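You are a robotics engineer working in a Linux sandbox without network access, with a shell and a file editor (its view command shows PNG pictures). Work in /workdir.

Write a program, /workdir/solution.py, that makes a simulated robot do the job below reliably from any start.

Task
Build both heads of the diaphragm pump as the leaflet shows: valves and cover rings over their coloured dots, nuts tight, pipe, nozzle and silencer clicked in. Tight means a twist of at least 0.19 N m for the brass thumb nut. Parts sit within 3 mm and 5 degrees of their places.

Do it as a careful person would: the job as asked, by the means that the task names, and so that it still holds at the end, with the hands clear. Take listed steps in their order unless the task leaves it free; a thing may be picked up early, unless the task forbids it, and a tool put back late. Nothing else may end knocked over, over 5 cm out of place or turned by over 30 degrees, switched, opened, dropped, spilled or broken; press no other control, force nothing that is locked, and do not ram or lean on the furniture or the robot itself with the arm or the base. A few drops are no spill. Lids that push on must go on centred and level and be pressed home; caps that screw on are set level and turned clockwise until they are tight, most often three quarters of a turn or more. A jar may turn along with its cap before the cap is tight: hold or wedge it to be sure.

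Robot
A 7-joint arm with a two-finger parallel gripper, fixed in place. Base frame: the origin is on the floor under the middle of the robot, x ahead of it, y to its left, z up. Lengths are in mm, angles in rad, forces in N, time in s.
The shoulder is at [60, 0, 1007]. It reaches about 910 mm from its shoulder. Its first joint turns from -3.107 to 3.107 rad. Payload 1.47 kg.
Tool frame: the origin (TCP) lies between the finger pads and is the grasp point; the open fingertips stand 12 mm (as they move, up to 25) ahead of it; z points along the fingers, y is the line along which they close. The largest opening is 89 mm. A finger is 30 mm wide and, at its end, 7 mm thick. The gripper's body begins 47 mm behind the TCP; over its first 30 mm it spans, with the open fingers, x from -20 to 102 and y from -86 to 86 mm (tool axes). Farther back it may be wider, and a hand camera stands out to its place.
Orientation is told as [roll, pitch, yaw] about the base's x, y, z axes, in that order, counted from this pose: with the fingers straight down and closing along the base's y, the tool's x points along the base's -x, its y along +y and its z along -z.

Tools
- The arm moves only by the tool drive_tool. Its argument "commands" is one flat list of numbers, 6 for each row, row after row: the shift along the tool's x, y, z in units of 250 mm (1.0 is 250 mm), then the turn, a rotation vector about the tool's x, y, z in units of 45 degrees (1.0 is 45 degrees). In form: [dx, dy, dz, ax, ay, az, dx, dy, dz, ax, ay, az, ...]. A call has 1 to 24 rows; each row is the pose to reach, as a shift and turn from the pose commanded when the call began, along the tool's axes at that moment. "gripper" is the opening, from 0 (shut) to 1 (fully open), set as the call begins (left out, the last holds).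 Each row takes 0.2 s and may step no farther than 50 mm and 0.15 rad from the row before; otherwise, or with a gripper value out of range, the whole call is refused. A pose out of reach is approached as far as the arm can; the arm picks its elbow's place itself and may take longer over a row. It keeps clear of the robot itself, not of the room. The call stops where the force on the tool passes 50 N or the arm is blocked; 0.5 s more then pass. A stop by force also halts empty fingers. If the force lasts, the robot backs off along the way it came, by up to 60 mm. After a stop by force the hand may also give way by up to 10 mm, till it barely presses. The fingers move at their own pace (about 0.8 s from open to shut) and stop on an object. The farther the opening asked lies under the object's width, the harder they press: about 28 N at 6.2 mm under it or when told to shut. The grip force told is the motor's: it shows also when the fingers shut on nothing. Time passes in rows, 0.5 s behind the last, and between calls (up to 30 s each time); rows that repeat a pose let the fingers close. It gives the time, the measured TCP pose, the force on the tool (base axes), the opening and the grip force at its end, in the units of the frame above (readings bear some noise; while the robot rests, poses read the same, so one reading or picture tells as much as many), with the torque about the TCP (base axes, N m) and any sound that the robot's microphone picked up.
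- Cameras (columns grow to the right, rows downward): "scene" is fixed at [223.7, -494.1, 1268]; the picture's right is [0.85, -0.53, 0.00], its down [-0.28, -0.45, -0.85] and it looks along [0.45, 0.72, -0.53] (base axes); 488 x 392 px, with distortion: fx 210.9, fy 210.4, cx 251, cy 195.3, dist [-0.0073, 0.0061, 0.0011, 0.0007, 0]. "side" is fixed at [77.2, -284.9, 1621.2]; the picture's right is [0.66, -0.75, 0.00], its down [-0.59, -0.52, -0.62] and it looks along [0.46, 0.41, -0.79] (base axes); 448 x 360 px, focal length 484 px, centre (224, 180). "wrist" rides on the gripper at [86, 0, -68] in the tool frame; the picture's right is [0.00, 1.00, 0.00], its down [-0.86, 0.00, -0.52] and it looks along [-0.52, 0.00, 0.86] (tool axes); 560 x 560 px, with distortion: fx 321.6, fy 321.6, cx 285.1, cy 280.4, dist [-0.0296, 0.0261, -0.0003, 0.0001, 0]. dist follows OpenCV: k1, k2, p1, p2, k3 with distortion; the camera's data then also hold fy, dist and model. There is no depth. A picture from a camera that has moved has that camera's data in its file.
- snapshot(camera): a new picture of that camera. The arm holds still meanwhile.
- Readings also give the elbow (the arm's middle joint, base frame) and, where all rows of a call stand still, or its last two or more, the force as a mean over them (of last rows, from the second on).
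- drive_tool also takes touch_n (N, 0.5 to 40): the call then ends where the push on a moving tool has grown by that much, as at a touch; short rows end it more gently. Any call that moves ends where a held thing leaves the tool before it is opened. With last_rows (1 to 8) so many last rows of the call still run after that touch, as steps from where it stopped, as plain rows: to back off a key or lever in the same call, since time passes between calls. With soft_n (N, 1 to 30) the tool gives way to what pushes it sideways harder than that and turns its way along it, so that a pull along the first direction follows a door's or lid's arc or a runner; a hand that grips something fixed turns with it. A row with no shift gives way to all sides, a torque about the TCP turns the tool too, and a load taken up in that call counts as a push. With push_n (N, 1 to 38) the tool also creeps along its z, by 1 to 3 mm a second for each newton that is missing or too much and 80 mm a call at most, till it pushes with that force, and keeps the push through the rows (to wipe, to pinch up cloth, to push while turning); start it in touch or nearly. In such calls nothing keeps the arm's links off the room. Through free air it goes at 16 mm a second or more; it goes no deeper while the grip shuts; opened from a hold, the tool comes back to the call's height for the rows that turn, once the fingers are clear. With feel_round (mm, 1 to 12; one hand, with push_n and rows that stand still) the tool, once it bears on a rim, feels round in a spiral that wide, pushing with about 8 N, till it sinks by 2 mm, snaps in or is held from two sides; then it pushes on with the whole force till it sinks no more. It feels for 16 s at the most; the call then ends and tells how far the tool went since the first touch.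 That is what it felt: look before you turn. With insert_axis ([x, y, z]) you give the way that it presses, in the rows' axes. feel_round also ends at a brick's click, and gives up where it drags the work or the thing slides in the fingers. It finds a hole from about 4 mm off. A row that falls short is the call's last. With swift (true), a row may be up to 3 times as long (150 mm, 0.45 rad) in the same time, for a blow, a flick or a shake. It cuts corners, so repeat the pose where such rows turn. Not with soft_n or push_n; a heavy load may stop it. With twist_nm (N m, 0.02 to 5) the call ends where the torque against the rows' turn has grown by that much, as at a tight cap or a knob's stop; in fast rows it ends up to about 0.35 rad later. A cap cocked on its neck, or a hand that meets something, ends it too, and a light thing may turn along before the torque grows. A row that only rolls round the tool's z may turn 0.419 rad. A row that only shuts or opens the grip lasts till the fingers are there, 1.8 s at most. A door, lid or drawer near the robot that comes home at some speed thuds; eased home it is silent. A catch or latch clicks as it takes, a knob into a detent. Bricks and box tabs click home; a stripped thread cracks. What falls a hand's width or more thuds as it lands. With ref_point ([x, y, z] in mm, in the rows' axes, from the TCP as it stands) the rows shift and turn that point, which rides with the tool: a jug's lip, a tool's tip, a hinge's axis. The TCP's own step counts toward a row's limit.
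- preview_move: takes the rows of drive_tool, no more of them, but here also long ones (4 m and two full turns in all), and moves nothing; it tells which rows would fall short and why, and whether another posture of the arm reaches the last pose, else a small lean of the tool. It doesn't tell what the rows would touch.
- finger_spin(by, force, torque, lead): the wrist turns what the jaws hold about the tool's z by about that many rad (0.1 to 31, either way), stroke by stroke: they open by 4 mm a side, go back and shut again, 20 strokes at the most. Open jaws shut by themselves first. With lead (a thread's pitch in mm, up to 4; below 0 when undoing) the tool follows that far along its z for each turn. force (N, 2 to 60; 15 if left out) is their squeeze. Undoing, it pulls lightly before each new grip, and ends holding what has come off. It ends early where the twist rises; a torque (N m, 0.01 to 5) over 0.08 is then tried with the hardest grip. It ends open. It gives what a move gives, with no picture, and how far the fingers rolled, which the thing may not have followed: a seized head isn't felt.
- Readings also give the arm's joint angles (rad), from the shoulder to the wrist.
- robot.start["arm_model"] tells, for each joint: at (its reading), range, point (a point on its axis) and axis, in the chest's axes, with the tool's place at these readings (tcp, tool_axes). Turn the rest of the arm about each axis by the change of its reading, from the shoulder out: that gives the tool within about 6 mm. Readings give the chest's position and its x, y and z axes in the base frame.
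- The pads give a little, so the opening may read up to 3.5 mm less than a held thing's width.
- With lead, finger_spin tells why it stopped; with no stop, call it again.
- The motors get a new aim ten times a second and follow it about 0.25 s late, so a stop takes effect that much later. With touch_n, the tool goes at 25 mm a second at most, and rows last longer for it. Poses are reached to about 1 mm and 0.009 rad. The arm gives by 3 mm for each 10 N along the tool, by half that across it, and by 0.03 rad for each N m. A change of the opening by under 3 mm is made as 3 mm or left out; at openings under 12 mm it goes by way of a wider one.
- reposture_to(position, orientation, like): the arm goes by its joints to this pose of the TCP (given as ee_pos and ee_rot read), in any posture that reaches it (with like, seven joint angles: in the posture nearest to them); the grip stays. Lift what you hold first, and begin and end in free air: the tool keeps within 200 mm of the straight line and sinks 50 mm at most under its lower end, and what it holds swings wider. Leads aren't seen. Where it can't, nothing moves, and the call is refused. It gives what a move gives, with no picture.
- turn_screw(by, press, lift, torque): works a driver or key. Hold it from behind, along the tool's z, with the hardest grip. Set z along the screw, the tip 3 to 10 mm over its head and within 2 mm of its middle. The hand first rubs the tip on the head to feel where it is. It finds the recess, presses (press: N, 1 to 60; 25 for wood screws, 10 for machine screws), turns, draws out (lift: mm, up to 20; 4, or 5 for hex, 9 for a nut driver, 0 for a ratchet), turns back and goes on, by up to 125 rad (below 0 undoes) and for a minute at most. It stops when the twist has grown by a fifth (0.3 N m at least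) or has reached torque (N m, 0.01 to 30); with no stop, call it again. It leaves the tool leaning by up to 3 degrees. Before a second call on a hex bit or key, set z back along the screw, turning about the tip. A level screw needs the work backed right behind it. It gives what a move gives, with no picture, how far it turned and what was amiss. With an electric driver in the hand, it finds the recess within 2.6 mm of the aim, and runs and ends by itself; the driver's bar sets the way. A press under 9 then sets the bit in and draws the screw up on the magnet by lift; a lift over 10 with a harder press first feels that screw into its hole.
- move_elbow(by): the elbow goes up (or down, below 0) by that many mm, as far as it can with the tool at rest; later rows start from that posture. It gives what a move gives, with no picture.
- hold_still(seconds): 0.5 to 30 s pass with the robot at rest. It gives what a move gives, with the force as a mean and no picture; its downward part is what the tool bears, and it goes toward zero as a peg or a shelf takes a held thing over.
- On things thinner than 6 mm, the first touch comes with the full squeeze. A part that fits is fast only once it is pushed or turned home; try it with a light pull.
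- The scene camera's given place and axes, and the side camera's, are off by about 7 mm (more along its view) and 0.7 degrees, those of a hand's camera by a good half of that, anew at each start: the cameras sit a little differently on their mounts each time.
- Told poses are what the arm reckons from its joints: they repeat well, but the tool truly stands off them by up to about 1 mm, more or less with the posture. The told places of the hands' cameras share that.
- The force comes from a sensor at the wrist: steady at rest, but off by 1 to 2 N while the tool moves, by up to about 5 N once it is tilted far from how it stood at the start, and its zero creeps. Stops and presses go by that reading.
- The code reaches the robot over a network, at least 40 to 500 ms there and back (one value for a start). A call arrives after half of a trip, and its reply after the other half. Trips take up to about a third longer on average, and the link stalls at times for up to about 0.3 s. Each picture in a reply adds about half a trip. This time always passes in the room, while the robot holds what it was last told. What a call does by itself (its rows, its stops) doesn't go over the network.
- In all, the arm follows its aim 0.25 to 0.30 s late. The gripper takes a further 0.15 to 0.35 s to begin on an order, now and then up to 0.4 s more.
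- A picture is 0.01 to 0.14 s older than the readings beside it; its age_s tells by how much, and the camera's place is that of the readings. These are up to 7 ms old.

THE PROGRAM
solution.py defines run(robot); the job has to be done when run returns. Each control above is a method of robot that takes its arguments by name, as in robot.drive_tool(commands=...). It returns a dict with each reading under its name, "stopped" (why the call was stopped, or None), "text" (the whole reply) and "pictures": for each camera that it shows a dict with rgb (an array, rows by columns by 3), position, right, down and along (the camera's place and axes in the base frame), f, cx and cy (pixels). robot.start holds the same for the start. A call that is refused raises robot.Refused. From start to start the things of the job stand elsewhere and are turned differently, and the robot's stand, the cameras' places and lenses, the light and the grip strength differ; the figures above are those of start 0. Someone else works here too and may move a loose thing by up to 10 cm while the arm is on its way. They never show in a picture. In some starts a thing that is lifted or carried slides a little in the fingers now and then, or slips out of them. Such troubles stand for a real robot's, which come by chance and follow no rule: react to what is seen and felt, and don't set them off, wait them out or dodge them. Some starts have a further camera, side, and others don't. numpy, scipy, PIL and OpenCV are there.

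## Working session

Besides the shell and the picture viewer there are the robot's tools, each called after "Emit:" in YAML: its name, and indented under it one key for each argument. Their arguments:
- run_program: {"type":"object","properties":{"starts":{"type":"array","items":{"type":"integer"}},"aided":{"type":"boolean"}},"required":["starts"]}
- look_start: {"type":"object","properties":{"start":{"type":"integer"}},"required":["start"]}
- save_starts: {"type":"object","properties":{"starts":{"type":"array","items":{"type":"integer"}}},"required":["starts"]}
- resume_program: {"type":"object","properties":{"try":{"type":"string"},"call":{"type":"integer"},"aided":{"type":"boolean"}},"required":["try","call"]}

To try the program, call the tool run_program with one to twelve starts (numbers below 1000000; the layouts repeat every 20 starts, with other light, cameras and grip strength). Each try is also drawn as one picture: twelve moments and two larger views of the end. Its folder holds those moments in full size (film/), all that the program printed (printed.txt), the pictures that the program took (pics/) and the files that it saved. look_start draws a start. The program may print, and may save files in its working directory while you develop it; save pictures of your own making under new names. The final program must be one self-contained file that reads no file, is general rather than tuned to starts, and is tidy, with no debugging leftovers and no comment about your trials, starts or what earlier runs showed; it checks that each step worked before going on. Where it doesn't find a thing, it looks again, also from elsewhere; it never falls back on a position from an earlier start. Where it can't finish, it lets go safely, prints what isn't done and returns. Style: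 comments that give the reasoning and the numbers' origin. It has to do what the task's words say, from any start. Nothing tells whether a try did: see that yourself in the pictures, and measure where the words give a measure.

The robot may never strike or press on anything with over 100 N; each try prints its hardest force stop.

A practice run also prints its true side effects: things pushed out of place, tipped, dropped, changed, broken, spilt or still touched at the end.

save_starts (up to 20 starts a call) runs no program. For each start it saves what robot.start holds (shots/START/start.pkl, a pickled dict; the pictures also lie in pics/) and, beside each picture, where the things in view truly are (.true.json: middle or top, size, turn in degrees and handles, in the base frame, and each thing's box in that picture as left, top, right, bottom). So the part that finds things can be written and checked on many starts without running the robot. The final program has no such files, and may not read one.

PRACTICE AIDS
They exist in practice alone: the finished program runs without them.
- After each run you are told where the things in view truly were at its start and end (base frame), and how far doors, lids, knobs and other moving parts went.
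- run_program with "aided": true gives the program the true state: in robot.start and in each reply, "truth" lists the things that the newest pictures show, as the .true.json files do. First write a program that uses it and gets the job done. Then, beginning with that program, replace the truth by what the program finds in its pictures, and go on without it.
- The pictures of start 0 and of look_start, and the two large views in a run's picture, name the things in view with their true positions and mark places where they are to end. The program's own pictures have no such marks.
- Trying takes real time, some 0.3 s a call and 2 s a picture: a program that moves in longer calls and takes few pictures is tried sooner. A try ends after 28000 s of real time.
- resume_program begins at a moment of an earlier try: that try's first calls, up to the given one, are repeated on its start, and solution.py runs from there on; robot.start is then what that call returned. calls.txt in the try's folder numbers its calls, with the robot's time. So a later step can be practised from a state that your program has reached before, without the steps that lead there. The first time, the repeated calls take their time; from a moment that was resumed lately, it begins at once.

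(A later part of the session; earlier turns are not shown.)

```bash
cd /workdir && cat src/60_bench.py
```

```text
# ---------------------------------------------------------------------------
# What stands where
# ---------------------------------------------------------------------------

class Part:
    """A part that is not fitted yet; pocket is its place on the tray, as long as it stands there."""

    def __init__(self, kind, pose, pocket=None):
        self.kind, self.pose, self.pocket = kind, pose, pocket
        self.is_fast = False        # whether it has been screwed tight or has snapped in
        self.pressings = 0

    @property
    def is_upright(self):
        return lean_of(self.pose) < 0.1


def assembly_of(seats):
    shape = CASE
    for seat in seats:
        shape = shape.joined(seat.kind.shape, seat.offset)
    return shape


class Bench:
    """The poses of the crankcase, the tray, the leaflet and the parts.

    The loose parts' poses are known; the lost ones have the pose where they were last, or None.
    """

    def __init__(self):
        self.steps, self.fitted = leaflet_steps(), []
        self.z, self.case, self.tray, self.leaflets = BENCH_Z, None, None, []
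        self.is_measured = False        # whether z and the camera have been calibrated
        self.loose, self.lost = [Part(kind, None, np.array([x, y, TRAY_H])) for kind, x, y in POCKETS], []
        self.first_views, self.first_things, self.work_area = None, None, None
        self.searched = []      # places where a close look has found nothing
        self.barred = []        # poses at which a part could not be put down

    def open_seats(self):
        """Those of the first step that is not done."""
        steps = ([seat for seat in step if seat not in self.fitted] for step in self.steps)
        return next((seats for seats in steps if seats), [])

    def things(self, without=None, fitted=None):
        """The shapes and poses of all that the hand can pass over."""
        things = ([(assembly_of(self.fitted if fitted is None else fitted), self.case), (TRAY, self.tray)]
                  + [(part.kind.shape, part.pose) for part in self.loose if part is not without])
        return [(shape, pose) for shape, pose in things if pose is not None]

    def walls(self):
        """What the hand has to go round."""
        return [(LEAFLET, pose) for pose in self.leaflets] + [COLUMN]

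    def obstacles(self, without=None, fitted=None):
        return self.things(without, fitted) + self.walls()

    def middles(self, wanted=None):
        """Those of the loose and the fitted parts, or of one kind of them."""
        known = ([(part.kind, part.pose) for part in self.loose]
                 + [(seat.kind, self.case @ seat.pose) for seat in self.fitted])
        return np.array([apply(pose, kind.middle) for kind, pose in known if wanted in (None, kind)]).reshape(-1, 3)

    def take(self, part):
        self.loose, self.lost = ([other for other in parts if other is not part] for parts in (self.loose, self.lost))
        part.pocket = None

    def lose(self, part, pose):
        self.take(part)
        part.pose = pose
        self.lost.append(part)

    def leave(self, part, pose):
        self.take(part)
        part.pose = pose
        self.loose.append(part)

    # -- Reading a survey ---------------------------------------------------

    def find_case(self, views, correction):
        """Tries where it stood before, then the places that look like it, with the plates that it bears.

        The arm's errors differ with its posture, so each survey gets a camera
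        correction of its own, which is returned.
        """
        plates = [item for seat in self.fitted if seat.kind.is_plate
                  for item in shifted(seat.kind.patches, seat.offset)]
        pattern = Pattern(CASE_PATCHES + plates, DECK + 20 * bool(plates), 4, 2 * PI, (0.6, 1, 1), border=3)
        guesses = [pose for _, pose in candidates(views, pattern, self.z, 0.3)[:40]]
        for guess in guesses if self.case is None else [self.case] + guesses:
            found, case, share = calibrate(views, assembly_of(self.fitted), guess, correction, 1)
            log("   case?", guess[:2, 3], np.degrees(yaw_of(guess)), share, found[:3, 3])  #DEV
            # The pump shows over 0.8 of its edges, other places under 0.3.
            if share > 0.55:
                # A close look is better than a survey, which may be 3 mm off.
                if self.case is None or apart(case, self.case) > 4 or abs(yaw_of(inverse(case) @ self.case)) > 0.02:
                    self.case = frame(*case[:2, 3], self.z, yaw_of(case))
                return found
        raise Trouble("the crankcase was not found")

    def find_tray(self, views):
        """Finds the leaflet, and the tray with the parts that stand in it."""
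        others = [(assembly_of(self.fitted), self.case)]
        self.leaflets = find_leaflet(views, self.z, others, self.case) or self.leaflets
        others += self.walls()
        parts, shape, patches = [part for part in self.loose if part.pocket is not None], TRAY, TRAY_PATCHES
        for part in parts:
            shape = shape.joined(part.kind.shape, part.pocket)
            patches = patches + shifted(part.kind.patches, part.pocket)
        known = Fit(views, shape, self.tray, [3, 3, 0, 0, 0, 0.03], others) if self.tray is not None else None
        found = [(known.share, known.pose)] if known and known.share > 0.6 else find(
            views, shape, Pattern(patches, TRAY_H + 5, 4, 2 * PI), self.z, others, [self.case])
        if not found:
            raise Trouble("the tray was not found")
        self.tray = found[0][1]
        for part in parts:
            part.pose = self.tray @ frame(*part.pocket)

    def standing(self, views, kind):
        """Merits and poses of what looks like an upright part of that kind, and is not on the map."""
        return find(views, kind.shape, kind.pattern, self.z, self.obstacles(), (self.case, self.tray))

    def find_parts(self, views):
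        """Finds the parts as they were laid out; the larger go first, since they bear spots like the small ones."""
        wanted = [seat.kind for step in self.steps for seat in step]
        for kind in (BLUE_COVER, SILVER_COVER, BLOCK, NUT, GREEN_VALVE, RED_VALVE):
            log("  find", kind.name)  #DEV
            poses = [pose for _, pose in self.standing(views, kind)[:wanted.count(kind)]]
            self.loose += [Part(kind, pose) for pose in poses]
            self.lost += [Part(kind, None) for _ in range(wanted.count(kind) - len(poses))]
        self.first_views, self.first_things = views, self.things()
        # Whatever lies within the ring of these things is bench.
        corners = [apply(pose, (s * 210, 0, 0))[:2] for pose in self.leaflets for s in SIDES]
        self.work_area = cv2.convexHull(np.float32([pose[:2, 3] for _, pose in self.first_things] + corners))

    def check_parts(self, views):
        """Gives up the parts that a later survey doesn't show in their places."""
        for part in list(self.loose):
            fit = Fit(views, part.kind.shape, part.pose, [2, 2, 0, 0, 0, 0.02], self.obstacles(part),
                      level_pivot(part.kind, part.pose), (3, 2, 1.5))
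            log("   check", part.kind.name, part.pose[:2, 3], fit.step[:2], fit.share, fit.count)  #DEV
            if fit.share < 0.5 or np.linalg.norm(fit.step[:2]) > 4:
                self.lose(part, part.pose)

    def likely_feet(self, views, part):
        """Where to look for a lost part, the likeliest place first.

        That is where it seems to stand, or where its colours show now and didn't
        at first, on the bench or on top of something, not far from where it was last.
        """
        pattern, things = part.kind.pattern, self.things()
        scores, yaws = match_pattern(views, pattern, self.z, things + self.walls(), things)
        first_things = self.first_things
        before, _ = match_pattern(self.first_views, pattern, self.z, first_things + self.walls(), first_things)
        scores -= 0.5 * np.maximum(cv2.dilate(before, np.ones((5, 5))), 0)
        last = None
        rated = [(merit - 0.8, pose[:3, 3]) for merit, pose in self.standing(views, part.kind)]
        if part.pose is not None:
            last = foot_of(part.kind, part.pose)
            last[2] = min(last[2], ground(last[:1], last[1:2], self.z, things)[0])
            seats = [self.case @ seat.pose for seat in self.open_seats() if seat.kind is part.kind]
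            rated += [(0.3, last)] + [(0.6, foot_of(part.kind, seat)) for seat in seats if apart(seat, part.pose) < 8]
        twins = self.middles(part.kind)[:, :2]
        for score, pose in peaks(scores, yaws, pattern, self.z, 0.15):
            if remoteness(pose, (self.case, self.tray)) < 0.5 and is_vacant(pose[:2, 3], twins):
                foot = np.r_[pose[:2, 3], ground(pose[:1, 3], pose[1:2, 3], self.z, things)]
                rated.append((score - (0 if last is None else np.linalg.norm(foot - last) / 800), foot))
        rated = [(score - 0.3 * sum(np.linalg.norm(foot - other) < 8 for other in self.searched), foot)
                 for score, foot in rated]
        log("   likely", part.kind.name, [(round(float(a), 2), b.round().tolist()) for a, b in sorted(rated, key=itemgetter(0), reverse=True)[:5]])  #DEV
        return [foot for _, foot in sorted(rated, key=itemgetter(0), reverse=True)]

    # -- Choosing the next move ---------------------------------------------

    def site_of(self, part, fitted=None):
        return Site(part.kind, part.pose, self.obstacles(part, fitted), self.z)

    def seat_site(self, seat, part):
        return Site(seat.kind, self.case @ seat.pose, self.obstacles(part), self.z, seat)

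    def seat_under(self, part):
        """The open seat that the part has already entered, or None."""
        for seat in self.open_seats():
            off = inverse(self.case @ seat.pose) @ part.pose
            is_turned = part.kind.period and abs(wrap(yaw_of(off) * 2 * PI / part.kind.period)) > 0.2
            if (seat.kind is part.kind and part.is_upright and not is_turned
                    and np.linalg.norm(off[:2, 3]) < 3.5 and off[2, 3] < seat.rest + 2.5):
                return seat
        return None

    def choose(self):
        """A part for an open seat, and the plan to fit it (None if it has to be moved aside first).

        A fallen part goes first; then the one nearest to the crankcase, since
        the heads will only grow over it. One that is awkward to take waits till its neighbours are gone.
        """
        seats = self.open_seats()
        parts = sorted((part for part in self.loose if any(seat.kind is part.kind for seat in seats)),
                       key=lambda part: (part.is_upright, clearance(part.pose[None, :3, 3], [(CASE, self.case)], 1000)))
        if not parts:
            raise Trouble(f"no {seats[0].kind.name} was found")
        options = []
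        for part in parts:
            source = self.site_of(part)
            plan = min((Plan([source, self.seat_site(seat, part)]) for seat in seats if seat.kind is part.kind),
                       key=lambda plan: plan.cost)
            if not plan.grip and (not part.is_upright or Plan([source]).grip):
                return part, None
            if plan.grip and plan.grip.cost + source.rate(plan.grip)[0] < 4.5:
                return part, plan
            options.append((part, plan))
        part, plan = min(options, key=lambda option: option[1].cost)
        return part, plan if plan.grip else None

    def crowded_part(self):
        """A part that is clearly easier to take now than when its step comes, or None."""
        for number, step in enumerate(self.steps):
            built = [seat for earlier in self.steps[:number] for seat in earlier]
            for part in self.loose:
                if part.pocket is None and part.kind in [seat.kind for seat in step]:
                    later = Plan([self.site_of(part, built)]).cost
                    if later > 3 and Plan([self.site_of(part)]).cost < later - 1:
                        return part
        return None

    def depth_inside(self, point):
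        return cv2.pointPolygonTest(self.work_area, (float(point[0]), float(point[1])), True)

    def free_spots(self, part):
        """Costs and poses of spots with room round them, well inside the work area and easy to reach."""
        obstacles, rated = self.obstacles(part), []
        for x, y in product(range(0, 700, 20), range(-600, 600, 20)):
            spot, inside = frame(x, y, self.z), self.depth_inside((x, y))
            if inside > 15 and 280 < radius_of(spot) < 640 and all(apart(spot, other) > 90 for other in self.barred):
                room = clearance(np.array([[x, y, self.z + 10]]), obstacles, min(inside + 60, 110))
                if room > part.kind.radius + 6:
                    rated.append((0.001 * apart(spot, part.pose) - 0.05 * room, spot))
        spots = []
        for cost, spot in sorted(rated, key=itemgetter(0)):
            if all(apart(spot, other) > 45 for _, other in spots):
                spots.append((cost, spot))
        return spots[:14]

    def place_for(self, part, grip, pose, rest=None):
        """The best place to leave the part from that grip, or None; pose is its frame over the bench's origin.

        With rest given, the next move counts too: fitting the part, or turning it further.
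        """
        seat = next(seat for step in self.steps for seat in step if seat.kind is part.kind and seat not in self.fitted)
        obstacles, target = self.obstacles(part), self.seat_site(seat, part)
        sites = [(cost, Site(part.kind, spot @ frame(yaw=yaw) @ pose, obstacles, self.z))
                 for cost, spot in self.free_spots(part) for yaw in np.arange(16) * PI / 8]
        rated = sorted(((cost + site.cost_of(grip, site.pose), site) for cost, site in sites), key=itemgetter(0))
        rated, options = [(cost, site) for cost, site in rated if cost < np.inf], []
        for cost, site in rated if rest is not None else ():
            if len(options) < 6:
                cost += (min(site.rate(onward)[0] for onward in turning_grips(part.kind, rest)) if rest
                         else Plan([site, target]).cost)
                options += [(cost, site)] if cost < np.inf else []
        return min(options or rated, key=itemgetter(0))[1].pose if rated else None

    def plan_aside(self, part):
        """A grip, and the part's frames where it lies and on a free spot; or None if it can't be taken.

        It ends as nearly upright as one grip can turn it.
        """
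        source = self.site_of(part)
        for rest, ways in enumerate(ways_to_rest(part.kind)):
            grip, pose = best_way(ways, source) or (None, None)
            end = self.place_for(part, grip, pose, rest) if grip else None
            if end is not None:
                log("   aside plan", rest, grip.cost, source.rate(grip)[0], grip.width, [np.degrees(tool_angles(q @ grip.tool)).round() for q in (source.rate(grip)[1], end)])  #DEV
                return grip, source.rate(grip)[1], end
        return None

    def plan_push(self, part):
        """The tool's poses before and after a push that slides the part toward the open, or None.

        It may glide along what it lies against, but not into it, nor out of the work area.
        """
        site, skin = self.site_of(part), apply(part.pose, part.kind.shape.skin)
        least_room, least_depth = clearance(skin, site.obstacles, 1) - 1.5, min(self.depth_inside(site.target), 15) - 2
        least, best = np.inf, None
        for angle in np.arange(16) * PI / 8:
            way = np.array([np.cos(angle), np.sin(angle), 0])
            for cost, start in pushing_poses(site, way):
                for length in range(10, 71, 10):
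                    room, end = clearance(skin + length * way, site.obstacles, 50), frame(*length * way) @ start
                    if (room < least_room or self.depth_inside(site.target + length * way) < least_depth
                            or pose_cost(end, 0, site.obstacles, site.target) > 20):
                        break
                    if cost - 0.3 * room - 0.05 * length < least:
                        least, best = cost - 0.3 * room - 0.05 * length, (start, end)
        return best

    def neighbours(self, part):
        """The loose parts that may keep the fingers off it, the nearest first."""
        skin = apply(part.pose, part.kind.shape.skin)
        rated = [(clearance(skin, [(other.kind.shape, other.pose)], 40), other) for other in self.loose]
        return [other for room, other in sorted(rated, key=itemgetter(0)) if room < 40 and other is not part]
```

```bash
cd /workdir && sed -n 1,280p src/70_building.py
```

```text
# ---------------------------------------------------------------------------
# Building the pump
# ---------------------------------------------------------------------------

# Where the camera looks down from: distance from the shoulder, bearing in
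# degrees and the last joint's angle. Near the robot the hand is turned
# sideways, so that the fingers don't hide the bench's front edge.
SURVEY = [(400, 62, 1.3), (310, 22, 1.3), (310, -12, -1.3), (400, -42, -1.3),
          (610, -28, 0), (610, -3, 0), (610, 22, 0), (610, 47, 0)]
SURVEY_HEIGHT = 470.0
# Views of the crankcase from all round: distance, the last joint's angle and pitch.
CALIBRATION = [(260, -1.6, 0.54), (230, -1.9, -0.1), (230, 0, 0), (240, 1.9, -0.1), (230, 1.6, 0.5)]
# Views of a fallen part from four sides and from above: the last joint's angle and pitch.
ALL_ROUND = [(-2.3, -0.2), (-0.8, -0.2), (0.8, -0.2), (1.5, 0.5), (2.3, -0.2)]
ROOM = 18                       # mm kept from things on the way; three times what a swing may stray
TOLERANCE = 3.0                 # mm: the task's
# N m, call by call: a third over what the task calls tight. The pads slip
# at about 0.3; where they do so sooner, a tenth over will do.
NUT_TORQUES = (0.25, 0.25, 0.25, 0.25, 0.21)
SNAP_FORCE = 47.0               # N: push fits take up to 45, and the arm stops at 50
PATIENCE = 20                   # moves in a row that fit no part; a trouble counts as three


class Builder:
    def __init__(self, robot):
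        self.robot, self.arm, self.bench = robot, Arm(robot), Bench()
        self.part, self.grip = None, None       # the part in the fingers, and how it was taken
        self.held = None                        # its pose in the tool frame
        self.surveys, self.free_force = 0, np.zeros(3)

    # -- Getting about ------------------------------------------------------

    def moving_points(self, pose):
        points = arm_points(pose, self.arm.gap)
        return np.vstack([points, apply(pose @ self.held, self.part.kind.shape.skin)]) if self.part else points

    def clear_height(self, pose, things):
        """The tool's height, from this pose upward, at which the hand and its part pass clear of things.

        An empty hand keeps over the pump. A part is carried low, so that it wouldn't fall
        far, but higher than any loose part, since those may have been moved.
        """
        floor = self.bench.z + (COVER_H + 10 if self.part else assembly_of(self.bench.fitted).top + 20)
        pose = raised(pose, max(floor - self.moving_points(pose)[:, 2].min(), 0))
        while clearance(self.moving_points(pose), things, ROOM) < ROOM:
            pose = raised(pose, 15)
        return pose[2, 3]

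    def rise(self):
        arm = self.arm
        height = self.clear_height(arm.pose, self.bench.things())
        if height > arm.position[2] + 1:
            arm.go(within_reach(at_height(arm.aim, height)), 25)

    def corners_to(self, goal, level):
        """The way on the level. The hand straightens if its lean would strain the arm, and keeps off the leaflet."""
        def way():
            return [pose for ends in zip(corners, corners[1:]) for pose in path_between(*ends, 30)][:-1]

        corners = [within_reach(at_height(pose, level)) for pose in (self.arm.aim, goal)]
        if not all(map(is_easy, way())):
            corners[1:1] = [within_reach(tool_pose(pose[:3, 3], tool_angles(pose)[0])) for pose in corners]
        leaflets, middle = [(LEAFLET, pose) for pose in self.bench.leaflets], len(corners) // 2
        if any(clearance(self.moving_points(pose), leaflets, 15) < 15 for pose in way()):
            corners[middle:middle] = [drawn_in(pose, max(radius_of(pose) - 480, 0))
                                      for pose in corners[middle - 1:middle + 1]]
        return corners

    def travel(self, goal, gap=None):
        """Up, across in steps that rise before what is in the way, and gently down to goal."""
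        arm, things = self.arm, self.bench.things()
        self.rise()
        if gap is not None:
            arm.set_gap(gap)
        level = arm.position[2] if self.part else self.clear_height(at_height(arm.pose, self.bench.z), things)
        corners = self.corners_to(goal, level)
        for last, corner in zip(corners, corners[1:]):
            for pose in path_between(last, corner, 15):
                height = self.clear_height(at_height(pose, level), things)
                if height > level + 1:
                    if apart(arm.aim, last) > 5 or np.abs(arm.aim - last)[:3, :3].max() > 0.05:
                        arm.glide(within_reach(at_height(last, level)))
                    arm.go(within_reach(at_height(last, height)), 25)
                last, level = pose, max(level, height)
            arm.glide(within_reach(at_height(corner, level)))
        arm.go(goal, 20, touch_n=LIGHT_TOUCH + 1.5)

    # -- Looking ------------------------------------------------------------

    def survey(self):
        """Maps the bench, and searches for the parts that are lost."""
        bench, views = self.bench, self.survey_views()
        correction = bench.find_case(views, self.arm.correction)
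        if not bench.is_measured:
            self.calibrate(correction)
            for view in views:
                view.camera = view.told @ self.arm.correction
        bench.find_tray(views)
        if bench.first_views:
            bench.check_parts(views)
        else:
            bench.find_parts(views)
        check_map(self)  #DEV
        for part in list(bench.lost):
            for foot in bench.likely_feet(views, part)[:4]:
                if self.examine(part, foot):
                    break
                bench.searched.append(foot)

    def survey_views(self):
        """Each further survey looks from somewhat different places."""
        arm = self.arm
        nearer, turn = ((0, 0), (45, 9), (-25, -9))[self.surveys % 3]
        self.surveys += 1
        poses = []
        for radius, degrees, wrist in SURVEY:
            angle = np.radians(degrees + turn)
            point = np.r_[SHOULDER[:2] + (radius - nearer) * np.array([np.cos(angle), np.sin(angle)]), self.bench.z]
            poses.append(aimed_at(point, SURVEY_HEIGHT, wrist, 0.54))
        self.rise()
        arm.glide(within_reach(tool_pose((*arm.position[:2], poses[0][2, 3]), tool_angles(arm.pose)[0])))
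        arm.set_gap(0)
        views = []
        for pose in poses:
            arm.swing(pose)
            views.append(arm.look())
        return views

    def calibrate(self, correction):
        """Measures the wrist camera's mount and the bench's height on the crankcase."""
        arm, bench = self.arm, self.bench
        arm.set_gap(FULL_GAP)
        views = []
        for distance, wrist, pitch in CALIBRATION:
            arm.glide(aimed_at(bench.case[:3, 3] + (0, 0, 80), distance, wrist, pitch))
            views.append(arm.look())
        correction, case, share = calibrate(views, CASE, bench.case, correction, 20)
        log("calibrated", correction[:3, 3], case[:3, 3], np.degrees(yaw_of(case)), share)  #DEV
        if share < 0.6:
            raise Trouble("the camera could not be calibrated")
        arm.correction, bench.z, bench.case = correction, case[2, 3], frame(*case[:3, 3], yaw_of(case))
        bench.is_measured = True

    def look_round(self, foot, kind):
        """Close views from all round, each as near as the hand can get over a part that may stand on end."""
        views, obstacles = [], self.bench.obstacles()
        for wrist, pitch in ALL_ROUND:
            for distance in np.arange(150 + 2 * kind.radius, 400, 25):
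                pose = aimed_at(foot + (0, 0, kind.radius / 2), distance, wrist, pitch)
                points = arm_points(pose, FULL_GAP)
                if (is_easy(pose) and points[:, 2].min() > foot[2] + 2 * kind.radius + ROOM
                        and clearance(points, obstacles, ROOM) == ROOM):
                    self.travel(pose, FULL_GAP)
                    views.append(self.arm.look())
                    break
        return views

    def examine(self, part, foot):
        """Looks for a lost part near foot and measures how it lies. Returns whether it is there."""
        bench, kind = self.bench, part.kind
        views = self.look_round(foot, kind)
        if len(views) < 2:
            return False
        fit = locate(views, kind, foot, bench.z, bench.obstacles(), bench.middles())
        pose = settled(kind, fit.pose, bench.z)
        if kind.is_plate and not colours_suit(views, kind, pose):
            pose = pose @ frame(yaw=PI)
        is_there = (fit.share > 0.55 and fit.count > 40 and fit.stands_out() and colours_suit(views, kind, pose)
                    and is_vacant(apply(pose, kind.middle), bench.middles()))
        log("EXAMINED", kind.name, foot, apply(pose, kind.middle), np.degrees(lean_of(pose)), fit.share, fit.count, len(views), is_there)  #DEV
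        for view in views[:2]: overlay(view, [(kind.shape, pose, bench.obstacles())], f"examined{views.index(view)}")  #DEV
        if is_there:
            bench.leave(part, pose)
        return is_there

    def measure_held(self, view):
        """Measures how the held part has slid along the fingers. Returns whether it was seen.

        It may also tip about the line between the pads. One view can hardly
        tell that from its distance, so a tip counts only if it suits clearly better.
        """
        pads = inverse(self.held) @ frame(z=tip_reach(self.arm.gap) - 4)
        straight, tipped = (max((Fit([view], self.part.kind.shape, view.tool @ frame(z=slide) @ self.held,
                                     [0.08, 0.1, 2, 0.002, tip, 0.004], pivot=pads) for slide in (0, 3, 6, 9)),
                                key=lambda fit: fit.share) for tip in (0.002, 0.1))
        fit = tipped if tipped.share > straight.share + 0.12 else straight
        shape = self.part.kind.shape; log("  tipped?", tipped.step * DEG, tipped.share, straight.share)  #DEV
        log("in hand", (inverse(view.tool) @ fit.pose - self.held)[:3, 3], fit.step[3:] * 57.3, fit.share, fit.count)  #DEV
        if fit.share < 0.5: overlay(view, [(shape, fit.pose, ())], "askew")  #DEV
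        if fit.share > 0.4:
            self.held = inverse(view.tool) @ fit.pose
        return fit.share > 0.25

    def measure_seat(self, view, seat, others):
        """The seat's pose. Blocks and covers have 0.7 mm of play on the studs, so their holes are measured too."""
        bench = self.bench
        whole = Fit([view], assembly_of(bench.fitted), bench.case, [3, 3, 0.7, 0, 0, 0.02], others,
                    reaches=(8, 5, 3, 2, 1.5))
        log("pump", whole.step * DEG, whole.share, whole.count)  #DEV
        if whole.share < 0.4:
            overlay(view, [(assembly_of(bench.fitted), whole.pose, others)], "nocase")  #DEV
            raise Trouble("the crankcase is no longer where it was seen")
        bench.case = at_height(whole.pose, bench.z)
        origins, spread = [], [0.6, 0.6, 0, 0, 0, 0.004]
        for guide in seat.guides:
            rest = assembly_of(other for other in bench.fitted if other is not guide)
            fit = Fit([view], guide.kind.shape, whole.pose @ guide.pose, spread, [(rest, whole.pose), *others],
                      reaches=(3, 2, 1.5))
            origins.append(apply(fit.pose, seat.offset - guide.offset))
            log("guide", fit.step * DEG, fit.share, fit.count)  #DEV
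        if not seat.guides:
            rest = [(other.kind.shape, whole.pose @ other.pose) for other in bench.fitted]
            whole = Fit([view], CASE, whole.pose, spread, rest + list(others), reaches=(3, 2, 1.5))
            origins.append(apply(whole.pose, seat.offset))
            log("guide", whole.step * DEG, whole.share, whole.count)  #DEV
        return frame(*np.mean(origins, axis=0), yaw_of(whole.pose))

    def measure_seated(self, part, seat):
        """Measures a part that has been left in its seat. Returns its height over it."""
        bench, shape, view = self.bench, part.kind.shape, self.arm.look()
        target = self.measure_seat(view, seat, [(shape, part.pose)])
        others = [(assembly_of(bench.fitted), target @ inverse(seat.pose))]
        fit = max((Fit([view], shape, raised(target, lift), [0.4, 0.4, 3, 0, 0, 0.005], others) for lift in (0, 4, 8)),
                  key=lambda fit: fit.share)
        height = fit.pose[2, 3] - target[2, 3]
        log("SEATED", seat.kind.name, fit.step[:2], height, fit.share, fit.count)  #DEV
        if fit.share < 0.5 or abs(height) > seat.rest + 2: overlay(view, [(shape, fit.pose, others)], "seated")  #DEV
        is_seen = fit.share >= 0.4 and colours_suit([view], part.kind, fit.pose)
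        if not is_seen or not -TOLERANCE < height < seat.rest + TOLERANCE:
            bench.lose(part, part.pose)
            raise Trouble(f"the {part.kind.name} does not sit right")
        part.pose = fit.pose
        return height

    # -- Taking and leaving -------------------------------------------------

    def pick(self, part, grip, pose):
        """Takes the part, whose frame is at pose, and lifts it off the bench or out of its pocket."""
        arm, hover = self.arm, grip.retreat(pose, HOVER) @ pose @ grip.tool
        self.travel(hover, grip.opening)
        try:
            pose = self.close_on(part, grip, pose)
        except Trouble:
            self.bench.lose(part, pose)
            arm.set_gap(grip.opening)
            arm.move(hover, 5, touch_n=8)
            raise
        self.bench.take(part)
        self.part, self.grip, self.held = part, grip, inverse(arm.pose) @ pose
        part.pose, part.is_fast, arm.holds = pose, False, True
        arm.go(raised(arm.aim, part.kind.below + 6), 4)

    def close_on(self, part, grip, pose):
        """Measures the part from where the hand hovers, and grips it. Returns its pose in the shut fingers."""
        arm, kind, others = self.arm, part.kind, self.bench.obstacles(part)
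        pivot, turn = level_pivot(kind, pose), 0 if part.is_upright and not kind.period else 0.05
        views = [arm.look()]
        seen = Fit(views, kind.shape, pose, [4, 4, 0, 0, 0, turn], others, pivot, (12, 7, 4, 2, 1.5))
        log("seen", kind.name, seen.step * DEG, seen.share, seen.count, "grip", np.round(tool_angles(grip.tool), 2), grip.opening)  #DEV
        # In the hand's shadow, a dark part may show less than half of its edges.
        if not (seen.share > 0.5 or seen.stands_out()) or not colours_suit(views, kind, seen.pose):
            overlay(views[0], [(kind.shape, seen.pose, others)], "unseen")  #DEV
            raise Trouble(f"the {kind.name} is no longer where it was seen")
        grasp = seen.pose @ grip.tool
        arm.go(grip.retreat(seen.pose, 8) @ grasp, 5, touch_n=LIGHT_TOUCH)
        # Low grips come within 2 mm of the bench, so the fingers may touch it at the very end.
        if arm.move(grasp, 4, touch_n=LIGHT_TOUCH) and np.linalg.norm(arm.position - grasp[:3, 3]) > 2:
            raise Trouble(f"the fingers met something on their way to the {kind.name}")
        # Two views from different heights tell the part's height, which one alone would mix up with its x.
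        views.append(arm.look())
        seen = Fit(views, kind.shape, seen.pose, [1, 1, 0.7, 0, 0, turn], others, pivot)
        arm.set_gap(0)
        log("gripped", seen.step * DEG, seen.share, arm.gap, arm.force)  #DEV
        if abs(arm.gap - grip.width) > 3.5:
            raise Trouble(f"the fingers missed the {kind.name}")
        # The fingers push the part along the line on which they close.
        along_fingers = inverse(seen.pose) @ frame(*apply(seen.pose, kind.middle), tool_angles(arm.pose)[0])
        closed = Fit([arm.look()], kind.shape, seen.pose, [1, 2, 0, 0, 0, turn], others, along_fingers)
```

```bash
cd /workdir && sed -n 280,560p src/70_building.py
```

```text
        closed = Fit([arm.look()], kind.shape, seen.pose, [1, 2, 0, 0, 0, turn], others, along_fingers)
        log("closed", closed.step * DEG, closed.share)  #DEV
        return closed.pose

    def let_go(self):
        """Opens just enough to draw back, and does so till the part can be seen."""
        arm, part = self.arm, self.part
        self.bench.leave(part, arm.pose @ self.held)
        self.part, arm.holds = None, False
        arm.set_gap(self.grip.release)
        arm.go(self.grip.retreat(part.pose, HOVER + 7) @ arm.aim, 10)

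    def put_down(self, pose):
        """Sets the held part on the bench, by touch."""
        try:
            self.travel(raised(pose @ inverse(self.held), 15))
        except Trouble:
            self.bench.barred += [pose] if self.arm.holds else []
            raise
        self.measure_held(self.arm.look())
        self.free_force = self.arm.force
        self.arm.move(raised(pose @ inverse(self.held), -3), 1, touch_n=LIGHT_TOUCH)
        log("put down", (self.arm.pose @ self.held - pose)[:3, 3], self.arm.force)  #DEV
        self.relax()
        self.let_go()

    def move_aside(self, part):
        """Takes a part to a free spot and turns it toward upright; or a neighbour, if that keeps the fingers off it."""
        bench, wanted = self.bench, part
        for part in [wanted] + bench.neighbours(wanted):
            plan = bench.plan_aside(part)
            if plan:
                break
        else:
            return self.push_out(wanted)
        grip, start, end = plan
        log("ASIDE", part.kind.name, start[:2, 3], end[:2, 3], np.degrees([lean_of(start), lean_of(end)]))  #DEV
        is_sure = part.is_upright and grip.is_upright and lean_of(end) < 0.01 and not part.kind.below
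        self.pick(part, grip, start)
        self.put_down(end)
        part.pose = settled(part.kind, part.pose, bench.z)
        if not is_sure:
            self.find_again(part, part.pose)

    def push_out(self, part):
        """Slides a part that no grip gets at away from what it lies against."""
        arm, push = self.arm, self.bench.plan_push(part)
        if not push:
            raise Trouble(f"the fingers can't get at the {part.kind.name}")
        start, end = push
        log("PUSH", part.kind.name, start[:3, 3], end[:3, 3], np.degrees(tool_angles(start)))  #DEV
        self.travel(raised(start, 2 * part.kind.radius), 0)
        pose = part.pose
        self.bench.lose(part, pose)
        arm.move(start, 4, touch_n=LIGHT_TOUCH)
        if arm.position[2] < start[2, 3] + 3:
            arm.move(at_height(end, arm.position[2]), 3, touch_n=8)
        pushed = frame(*(arm.position - start[:3, 3])[:2])
        arm.go(raised(frame(*3 * unit(start[:3, 3] - end[:3, 3])) @ arm.aim, 10), 5)
        self.find_again(part, pushed @ pose)

    def find_again(self, part, pose):
        """Measures a part that has been left at about that pose."""
        self.bench.lose(part, pose)
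        if not self.examine(part, foot_of(part.kind, pose)):
            raise Trouble(f"the {part.kind.name} did not stay where it was put")

    # -- Fitting ------------------------------------------------------------

    def lower_into(self, goal, seat):
        """Feeds the held part into its guide, till it rests over goal. Returns whether it has got that far."""
        arm = self.arm

        def height():
            return arm.position[2] - goal[2, 3]

        arm.go(raised(goal, seat.entry + 3), 4, touch_n=LIGHT_TOUCH)
        self.free_force = arm.force
        arm.move(raised(goal, seat.entry - 4), 0.7, touch_n=LIGHT_TOUCH)
        log("entered", arm.position - goal[:3, 3], arm.force - self.free_force)  #DEV
        if not arm.reply["stopped"]:
            if height() > 20:
                arm.move(raised(goal, 15), 3, touch_n=8)
            arm.move(raised(goal, seat.rest - 4), 1, touch_n=6)
            log("lowered", arm.position - goal[:3, 3], arm.force - self.free_force)  #DEV
        if height() > seat.rest + 2:
            down = arm.pose[:3, :3].T @ [0, 0, -1]
            arm.drive([arm.aim] * 3, push_n=8, feel_round=3, insert_axis=down.tolist())
            log("felt", arm.position - goal[:3, 3], arm.force - self.free_force)  #DEV
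        if height() > seat.rest + 2:
            self.press(16, height())
        return height() < seat.rest + 2

    def press(self, limit, travel):
        """Pushes down harder and harder, till something snaps or up to limit N or travel mm.

        The arm bows outward under load, so the aim gives way to the side force.
        """
        arm = self.arm
        lowest, snaps = arm.position[2] - travel, arm.snaps
        for _ in range(40):
            push = arm.force - self.free_force
            if (arm.snaps > snaps or push[2] > limit - 1 or arm.position[2] < lowest
                    or arm.shift([*GIVE[:2] * push[:2], -min(1.3, GIVE[2] * (limit - push[2]))])):
                break
        log("pressed", arm.snaps > snaps, arm.position[2] - lowest - travel, arm.force - self.free_force)  #DEV
        self.relax()

    def relax(self):
        """Takes the load off the hand, so that it doesn't jump when it opens."""
        for _ in range(4):
            push = self.arm.force - self.free_force
            if np.linalg.norm(push) < 3:
                return
            self.arm.shift(0.9 * GIVE * push)

    def press_from_above(self, part):
        """Presses on the part's top with shut fingers, where the pads would slide. Returns whether it snapped in."""
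        arm, hover, snaps = self.arm, self.arm.aim, self.arm.snaps
        arm.set_gap(0)
        for x in (0, -28, 28) if part.kind is PIPE else (0,):
            if arm.snaps == snaps:
                top = apply(part.pose, (x, 0, part.kind.shape.top))
                touching = pose_of(top, hover[:3, :3]) @ frame(z=-tip_reach(0))
                arm.go(raised(touching, 8), 5, touch_n=LIGHT_TOUCH)
                self.free_force = arm.force
                arm.move(raised(touching, -4), 1, touch_n=LIGHT_TOUCH)
                self.press(SNAP_FORCE, 8)
                arm.go(raised(touching, 20), 10)
        arm.set_gap(part.kind.width + 26)
        arm.go(hover, 10)
        part.pressings += 1
        return arm.snaps > snaps

    def tighten(self, nut, grip):
        """Spins the nut down its 1 mm thread; about six turns take it to the cover."""
        arm, hover = self.arm, self.arm.aim
        over_stud = tool_pose(apply(nut.pose, (0, 0, grip.tool[2, 3])), tool_angles(hover)[0])
        arm.go(over_stud, 4, touch_n=LIGHT_TOUCH)
        for torque in NUT_TORQUES:
            stopped = arm.note(self.robot.finger_spin(by=20, force=25, torque=torque, lead=1.0))
            log("spin", arm.position, arm.position - over_stud[:3, 3], arm.reply["ft_torque"], extra(arm.reply))  #DEV
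            if stopped:
                break
        arm.go(at_height(arm.aim, hover[2, 3]), 10)
        arm.glide(hover)
        return "torque" in (stopped or "")

    def fit_part(self, part, plan):
        """Takes a part to its seat, and lowers it in by sight and touch."""
        arm, kind, seat = self.arm, part.kind, plan.sites[1].seat
        log("PART", kind.name, seat.offset, plan.cost, arm.reply["clock"])  #DEV
        self.pick(part, plan.grip, plan.poses[0])
        turned, snaps = inverse(plan.sites[1].pose) @ plan.poses[1], arm.snaps
        hover = raised(plan.poses[1] @ inverse(self.held), seat.entry + 20)
        self.travel(hover)
        for _ in range(3):
            # One picture shows both the part and its seat, so the camera's errors cancel.
            view = arm.look()
            if not self.measure_held(view):
                raise Trouble(f"the {kind.name} hangs askew in the fingers")
            goal = self.measure_seat(view, seat, [(kind.shape, view.tool @ self.held)]) @ turned @ inverse(self.held)
            if self.lower_into(goal, seat):
                break
            log("RETRY", arm.position[2] - goal[2, 3])  #DEV
            arm.go(at_height(arm.pose, goal[2, 3] + seat.entry + 3), 4)
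            arm.go(hover, 10, touch_n=8)
        else:
            raise Trouble(f"the {kind.name} would not go in")
        if kind in PLUGS and arm.snaps == snaps:
            # The fingertips bear on the nozzle's collar; on the others they slip at about 22 N.
            self.press(SNAP_FORCE if kind is NOZZLE else 17, arm.position[2] - goal[2, 3] + 4)
        part.is_fast = arm.snaps > snaps
        self.relax()
        self.let_go()
        self.finish(part, seat, plan.grip)

    def finish(self, part, seat, grip):
        """With the hand hovering over a part in its seat: makes it fast if need be, and checks that it is home."""
        height = self.measure_seated(part, seat)
        if seat.rest and not part.is_fast:
            part.is_fast = self.tighten(part, grip) if part.kind is NUT else self.press_from_above(part)
            height = self.measure_seated(part, seat)
        # A snap tells more surely than the picture, which may put a plug 3 mm too high.
        # A plug that has twice borne more than any push fit takes was home already.
        has_snapped = part.is_fast and part.kind in PLUGS
        is_firm = part.is_fast or part.pressings > 1 or not seat.rest
        if not (has_snapped or is_firm and height < TOLERANCE):
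            part.is_fast = False
            raise Trouble(f"the {part.kind.name} is not home")
        self.bench.take(part)
        self.bench.fitted.append(seat)

    # -- The whole job ------------------------------------------------------

    def do_next(self):
        """One move: finishes a part that is in its seat already, makes room, or fits the next part."""
        bench = self.bench
        for part in bench.loose:
            seat = bench.seat_under(part)
            plan = Plan([bench.seat_site(seat, part)]) if seat else None
            if plan and plan.grip:
                log("RIGHT THERE", part.kind.name)  #DEV
                pose = at_height(plan.poses[0], part.pose[2, 3])
                self.travel(plan.grip.retreat(pose, HOVER + 7) @ pose @ plan.grip.tool, plan.grip.opening)
                return self.finish(part, seat, plan.grip)
        part, plan = None if bench.fitted else bench.crowded_part(), None
        if part is None:
            part, plan = bench.choose()
        return self.fit_part(part, plan) if plan else self.move_aside(part)

    def free_the_hand(self):
        """After a trouble: a part that is still held is put on a free spot. Either way it has to be looked for."""
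        arm, bench, part = self.arm, self.bench, self.part
        if not part:
            return
        arm.holds = False
        arm.note(self.robot.hold_still(seconds=1.5), arm.aim)
        # A stop by force halts empty fingers where they are, and then they don't press.
        if arm.gap > EMPTY_GAP and arm.reply["grasp_force"] > 5:
            arm.holds = True
            place = bench.place_for(part, self.grip, resting(part.kind, pose_of((0, 0, 0), part.pose[:3, :3])))
            self.put_down(part.pose if place is None else place)
            bench.lose(part, part.pose)
        else:
            self.part = None
            bench.lose(part, arm.pose @ self.held)
            # Till the fingers have been opened, the robot would stop the next move for the loss.
            arm.set_gap(self.grip.release)

    def leave_off(self):
        """Sets down whatever is still held, and takes the hand well clear."""
        arm = self.arm
        if arm.holds:
            arm.move(at_height(arm.pose, self.bench.z), 5, touch_n=LIGHT_TOUCH)
            self.let_go()
        self.part = None
        self.rise()
        arm.go(within_reach(raised(arm.aim, 80)))

    def build(self):
        bench, setbacks, is_mapped = self.bench, 0, False
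        while bench.open_seats() and setbacks < PATIENCE:
            done = len(bench.fitted)
            try:
                if not is_mapped:
                    self.free_the_hand()
                    self.survey()
                    is_mapped = True
                self.do_next()
                setbacks = 0 if len(bench.fitted) > done else setbacks + 1
            except (Trouble, self.robot.Refused) as trouble:
                print(f"Trouble: {trouble}. Looking again.")
                log("TROUBLE", trouble)  #DEV
                dev_trouble(self)  #DEV
                setbacks, is_mapped = setbacks + 3, False
        try:
            self.leave_off()
        except (Trouble, self.robot.Refused) as trouble:
            print(f"The hand may not be clear: {trouble}.")
        for seat in (seat for step in bench.steps for seat in step if seat not in bench.fitted):
            print(f"Not done: the {seat.kind.name} at ({seat.offset[0]:.0f}, {seat.offset[1]:.0f}) on the crankcase.")


def run(robot):
    robot = Recorder(robot)  #DEV
    Builder(robot).build()
```

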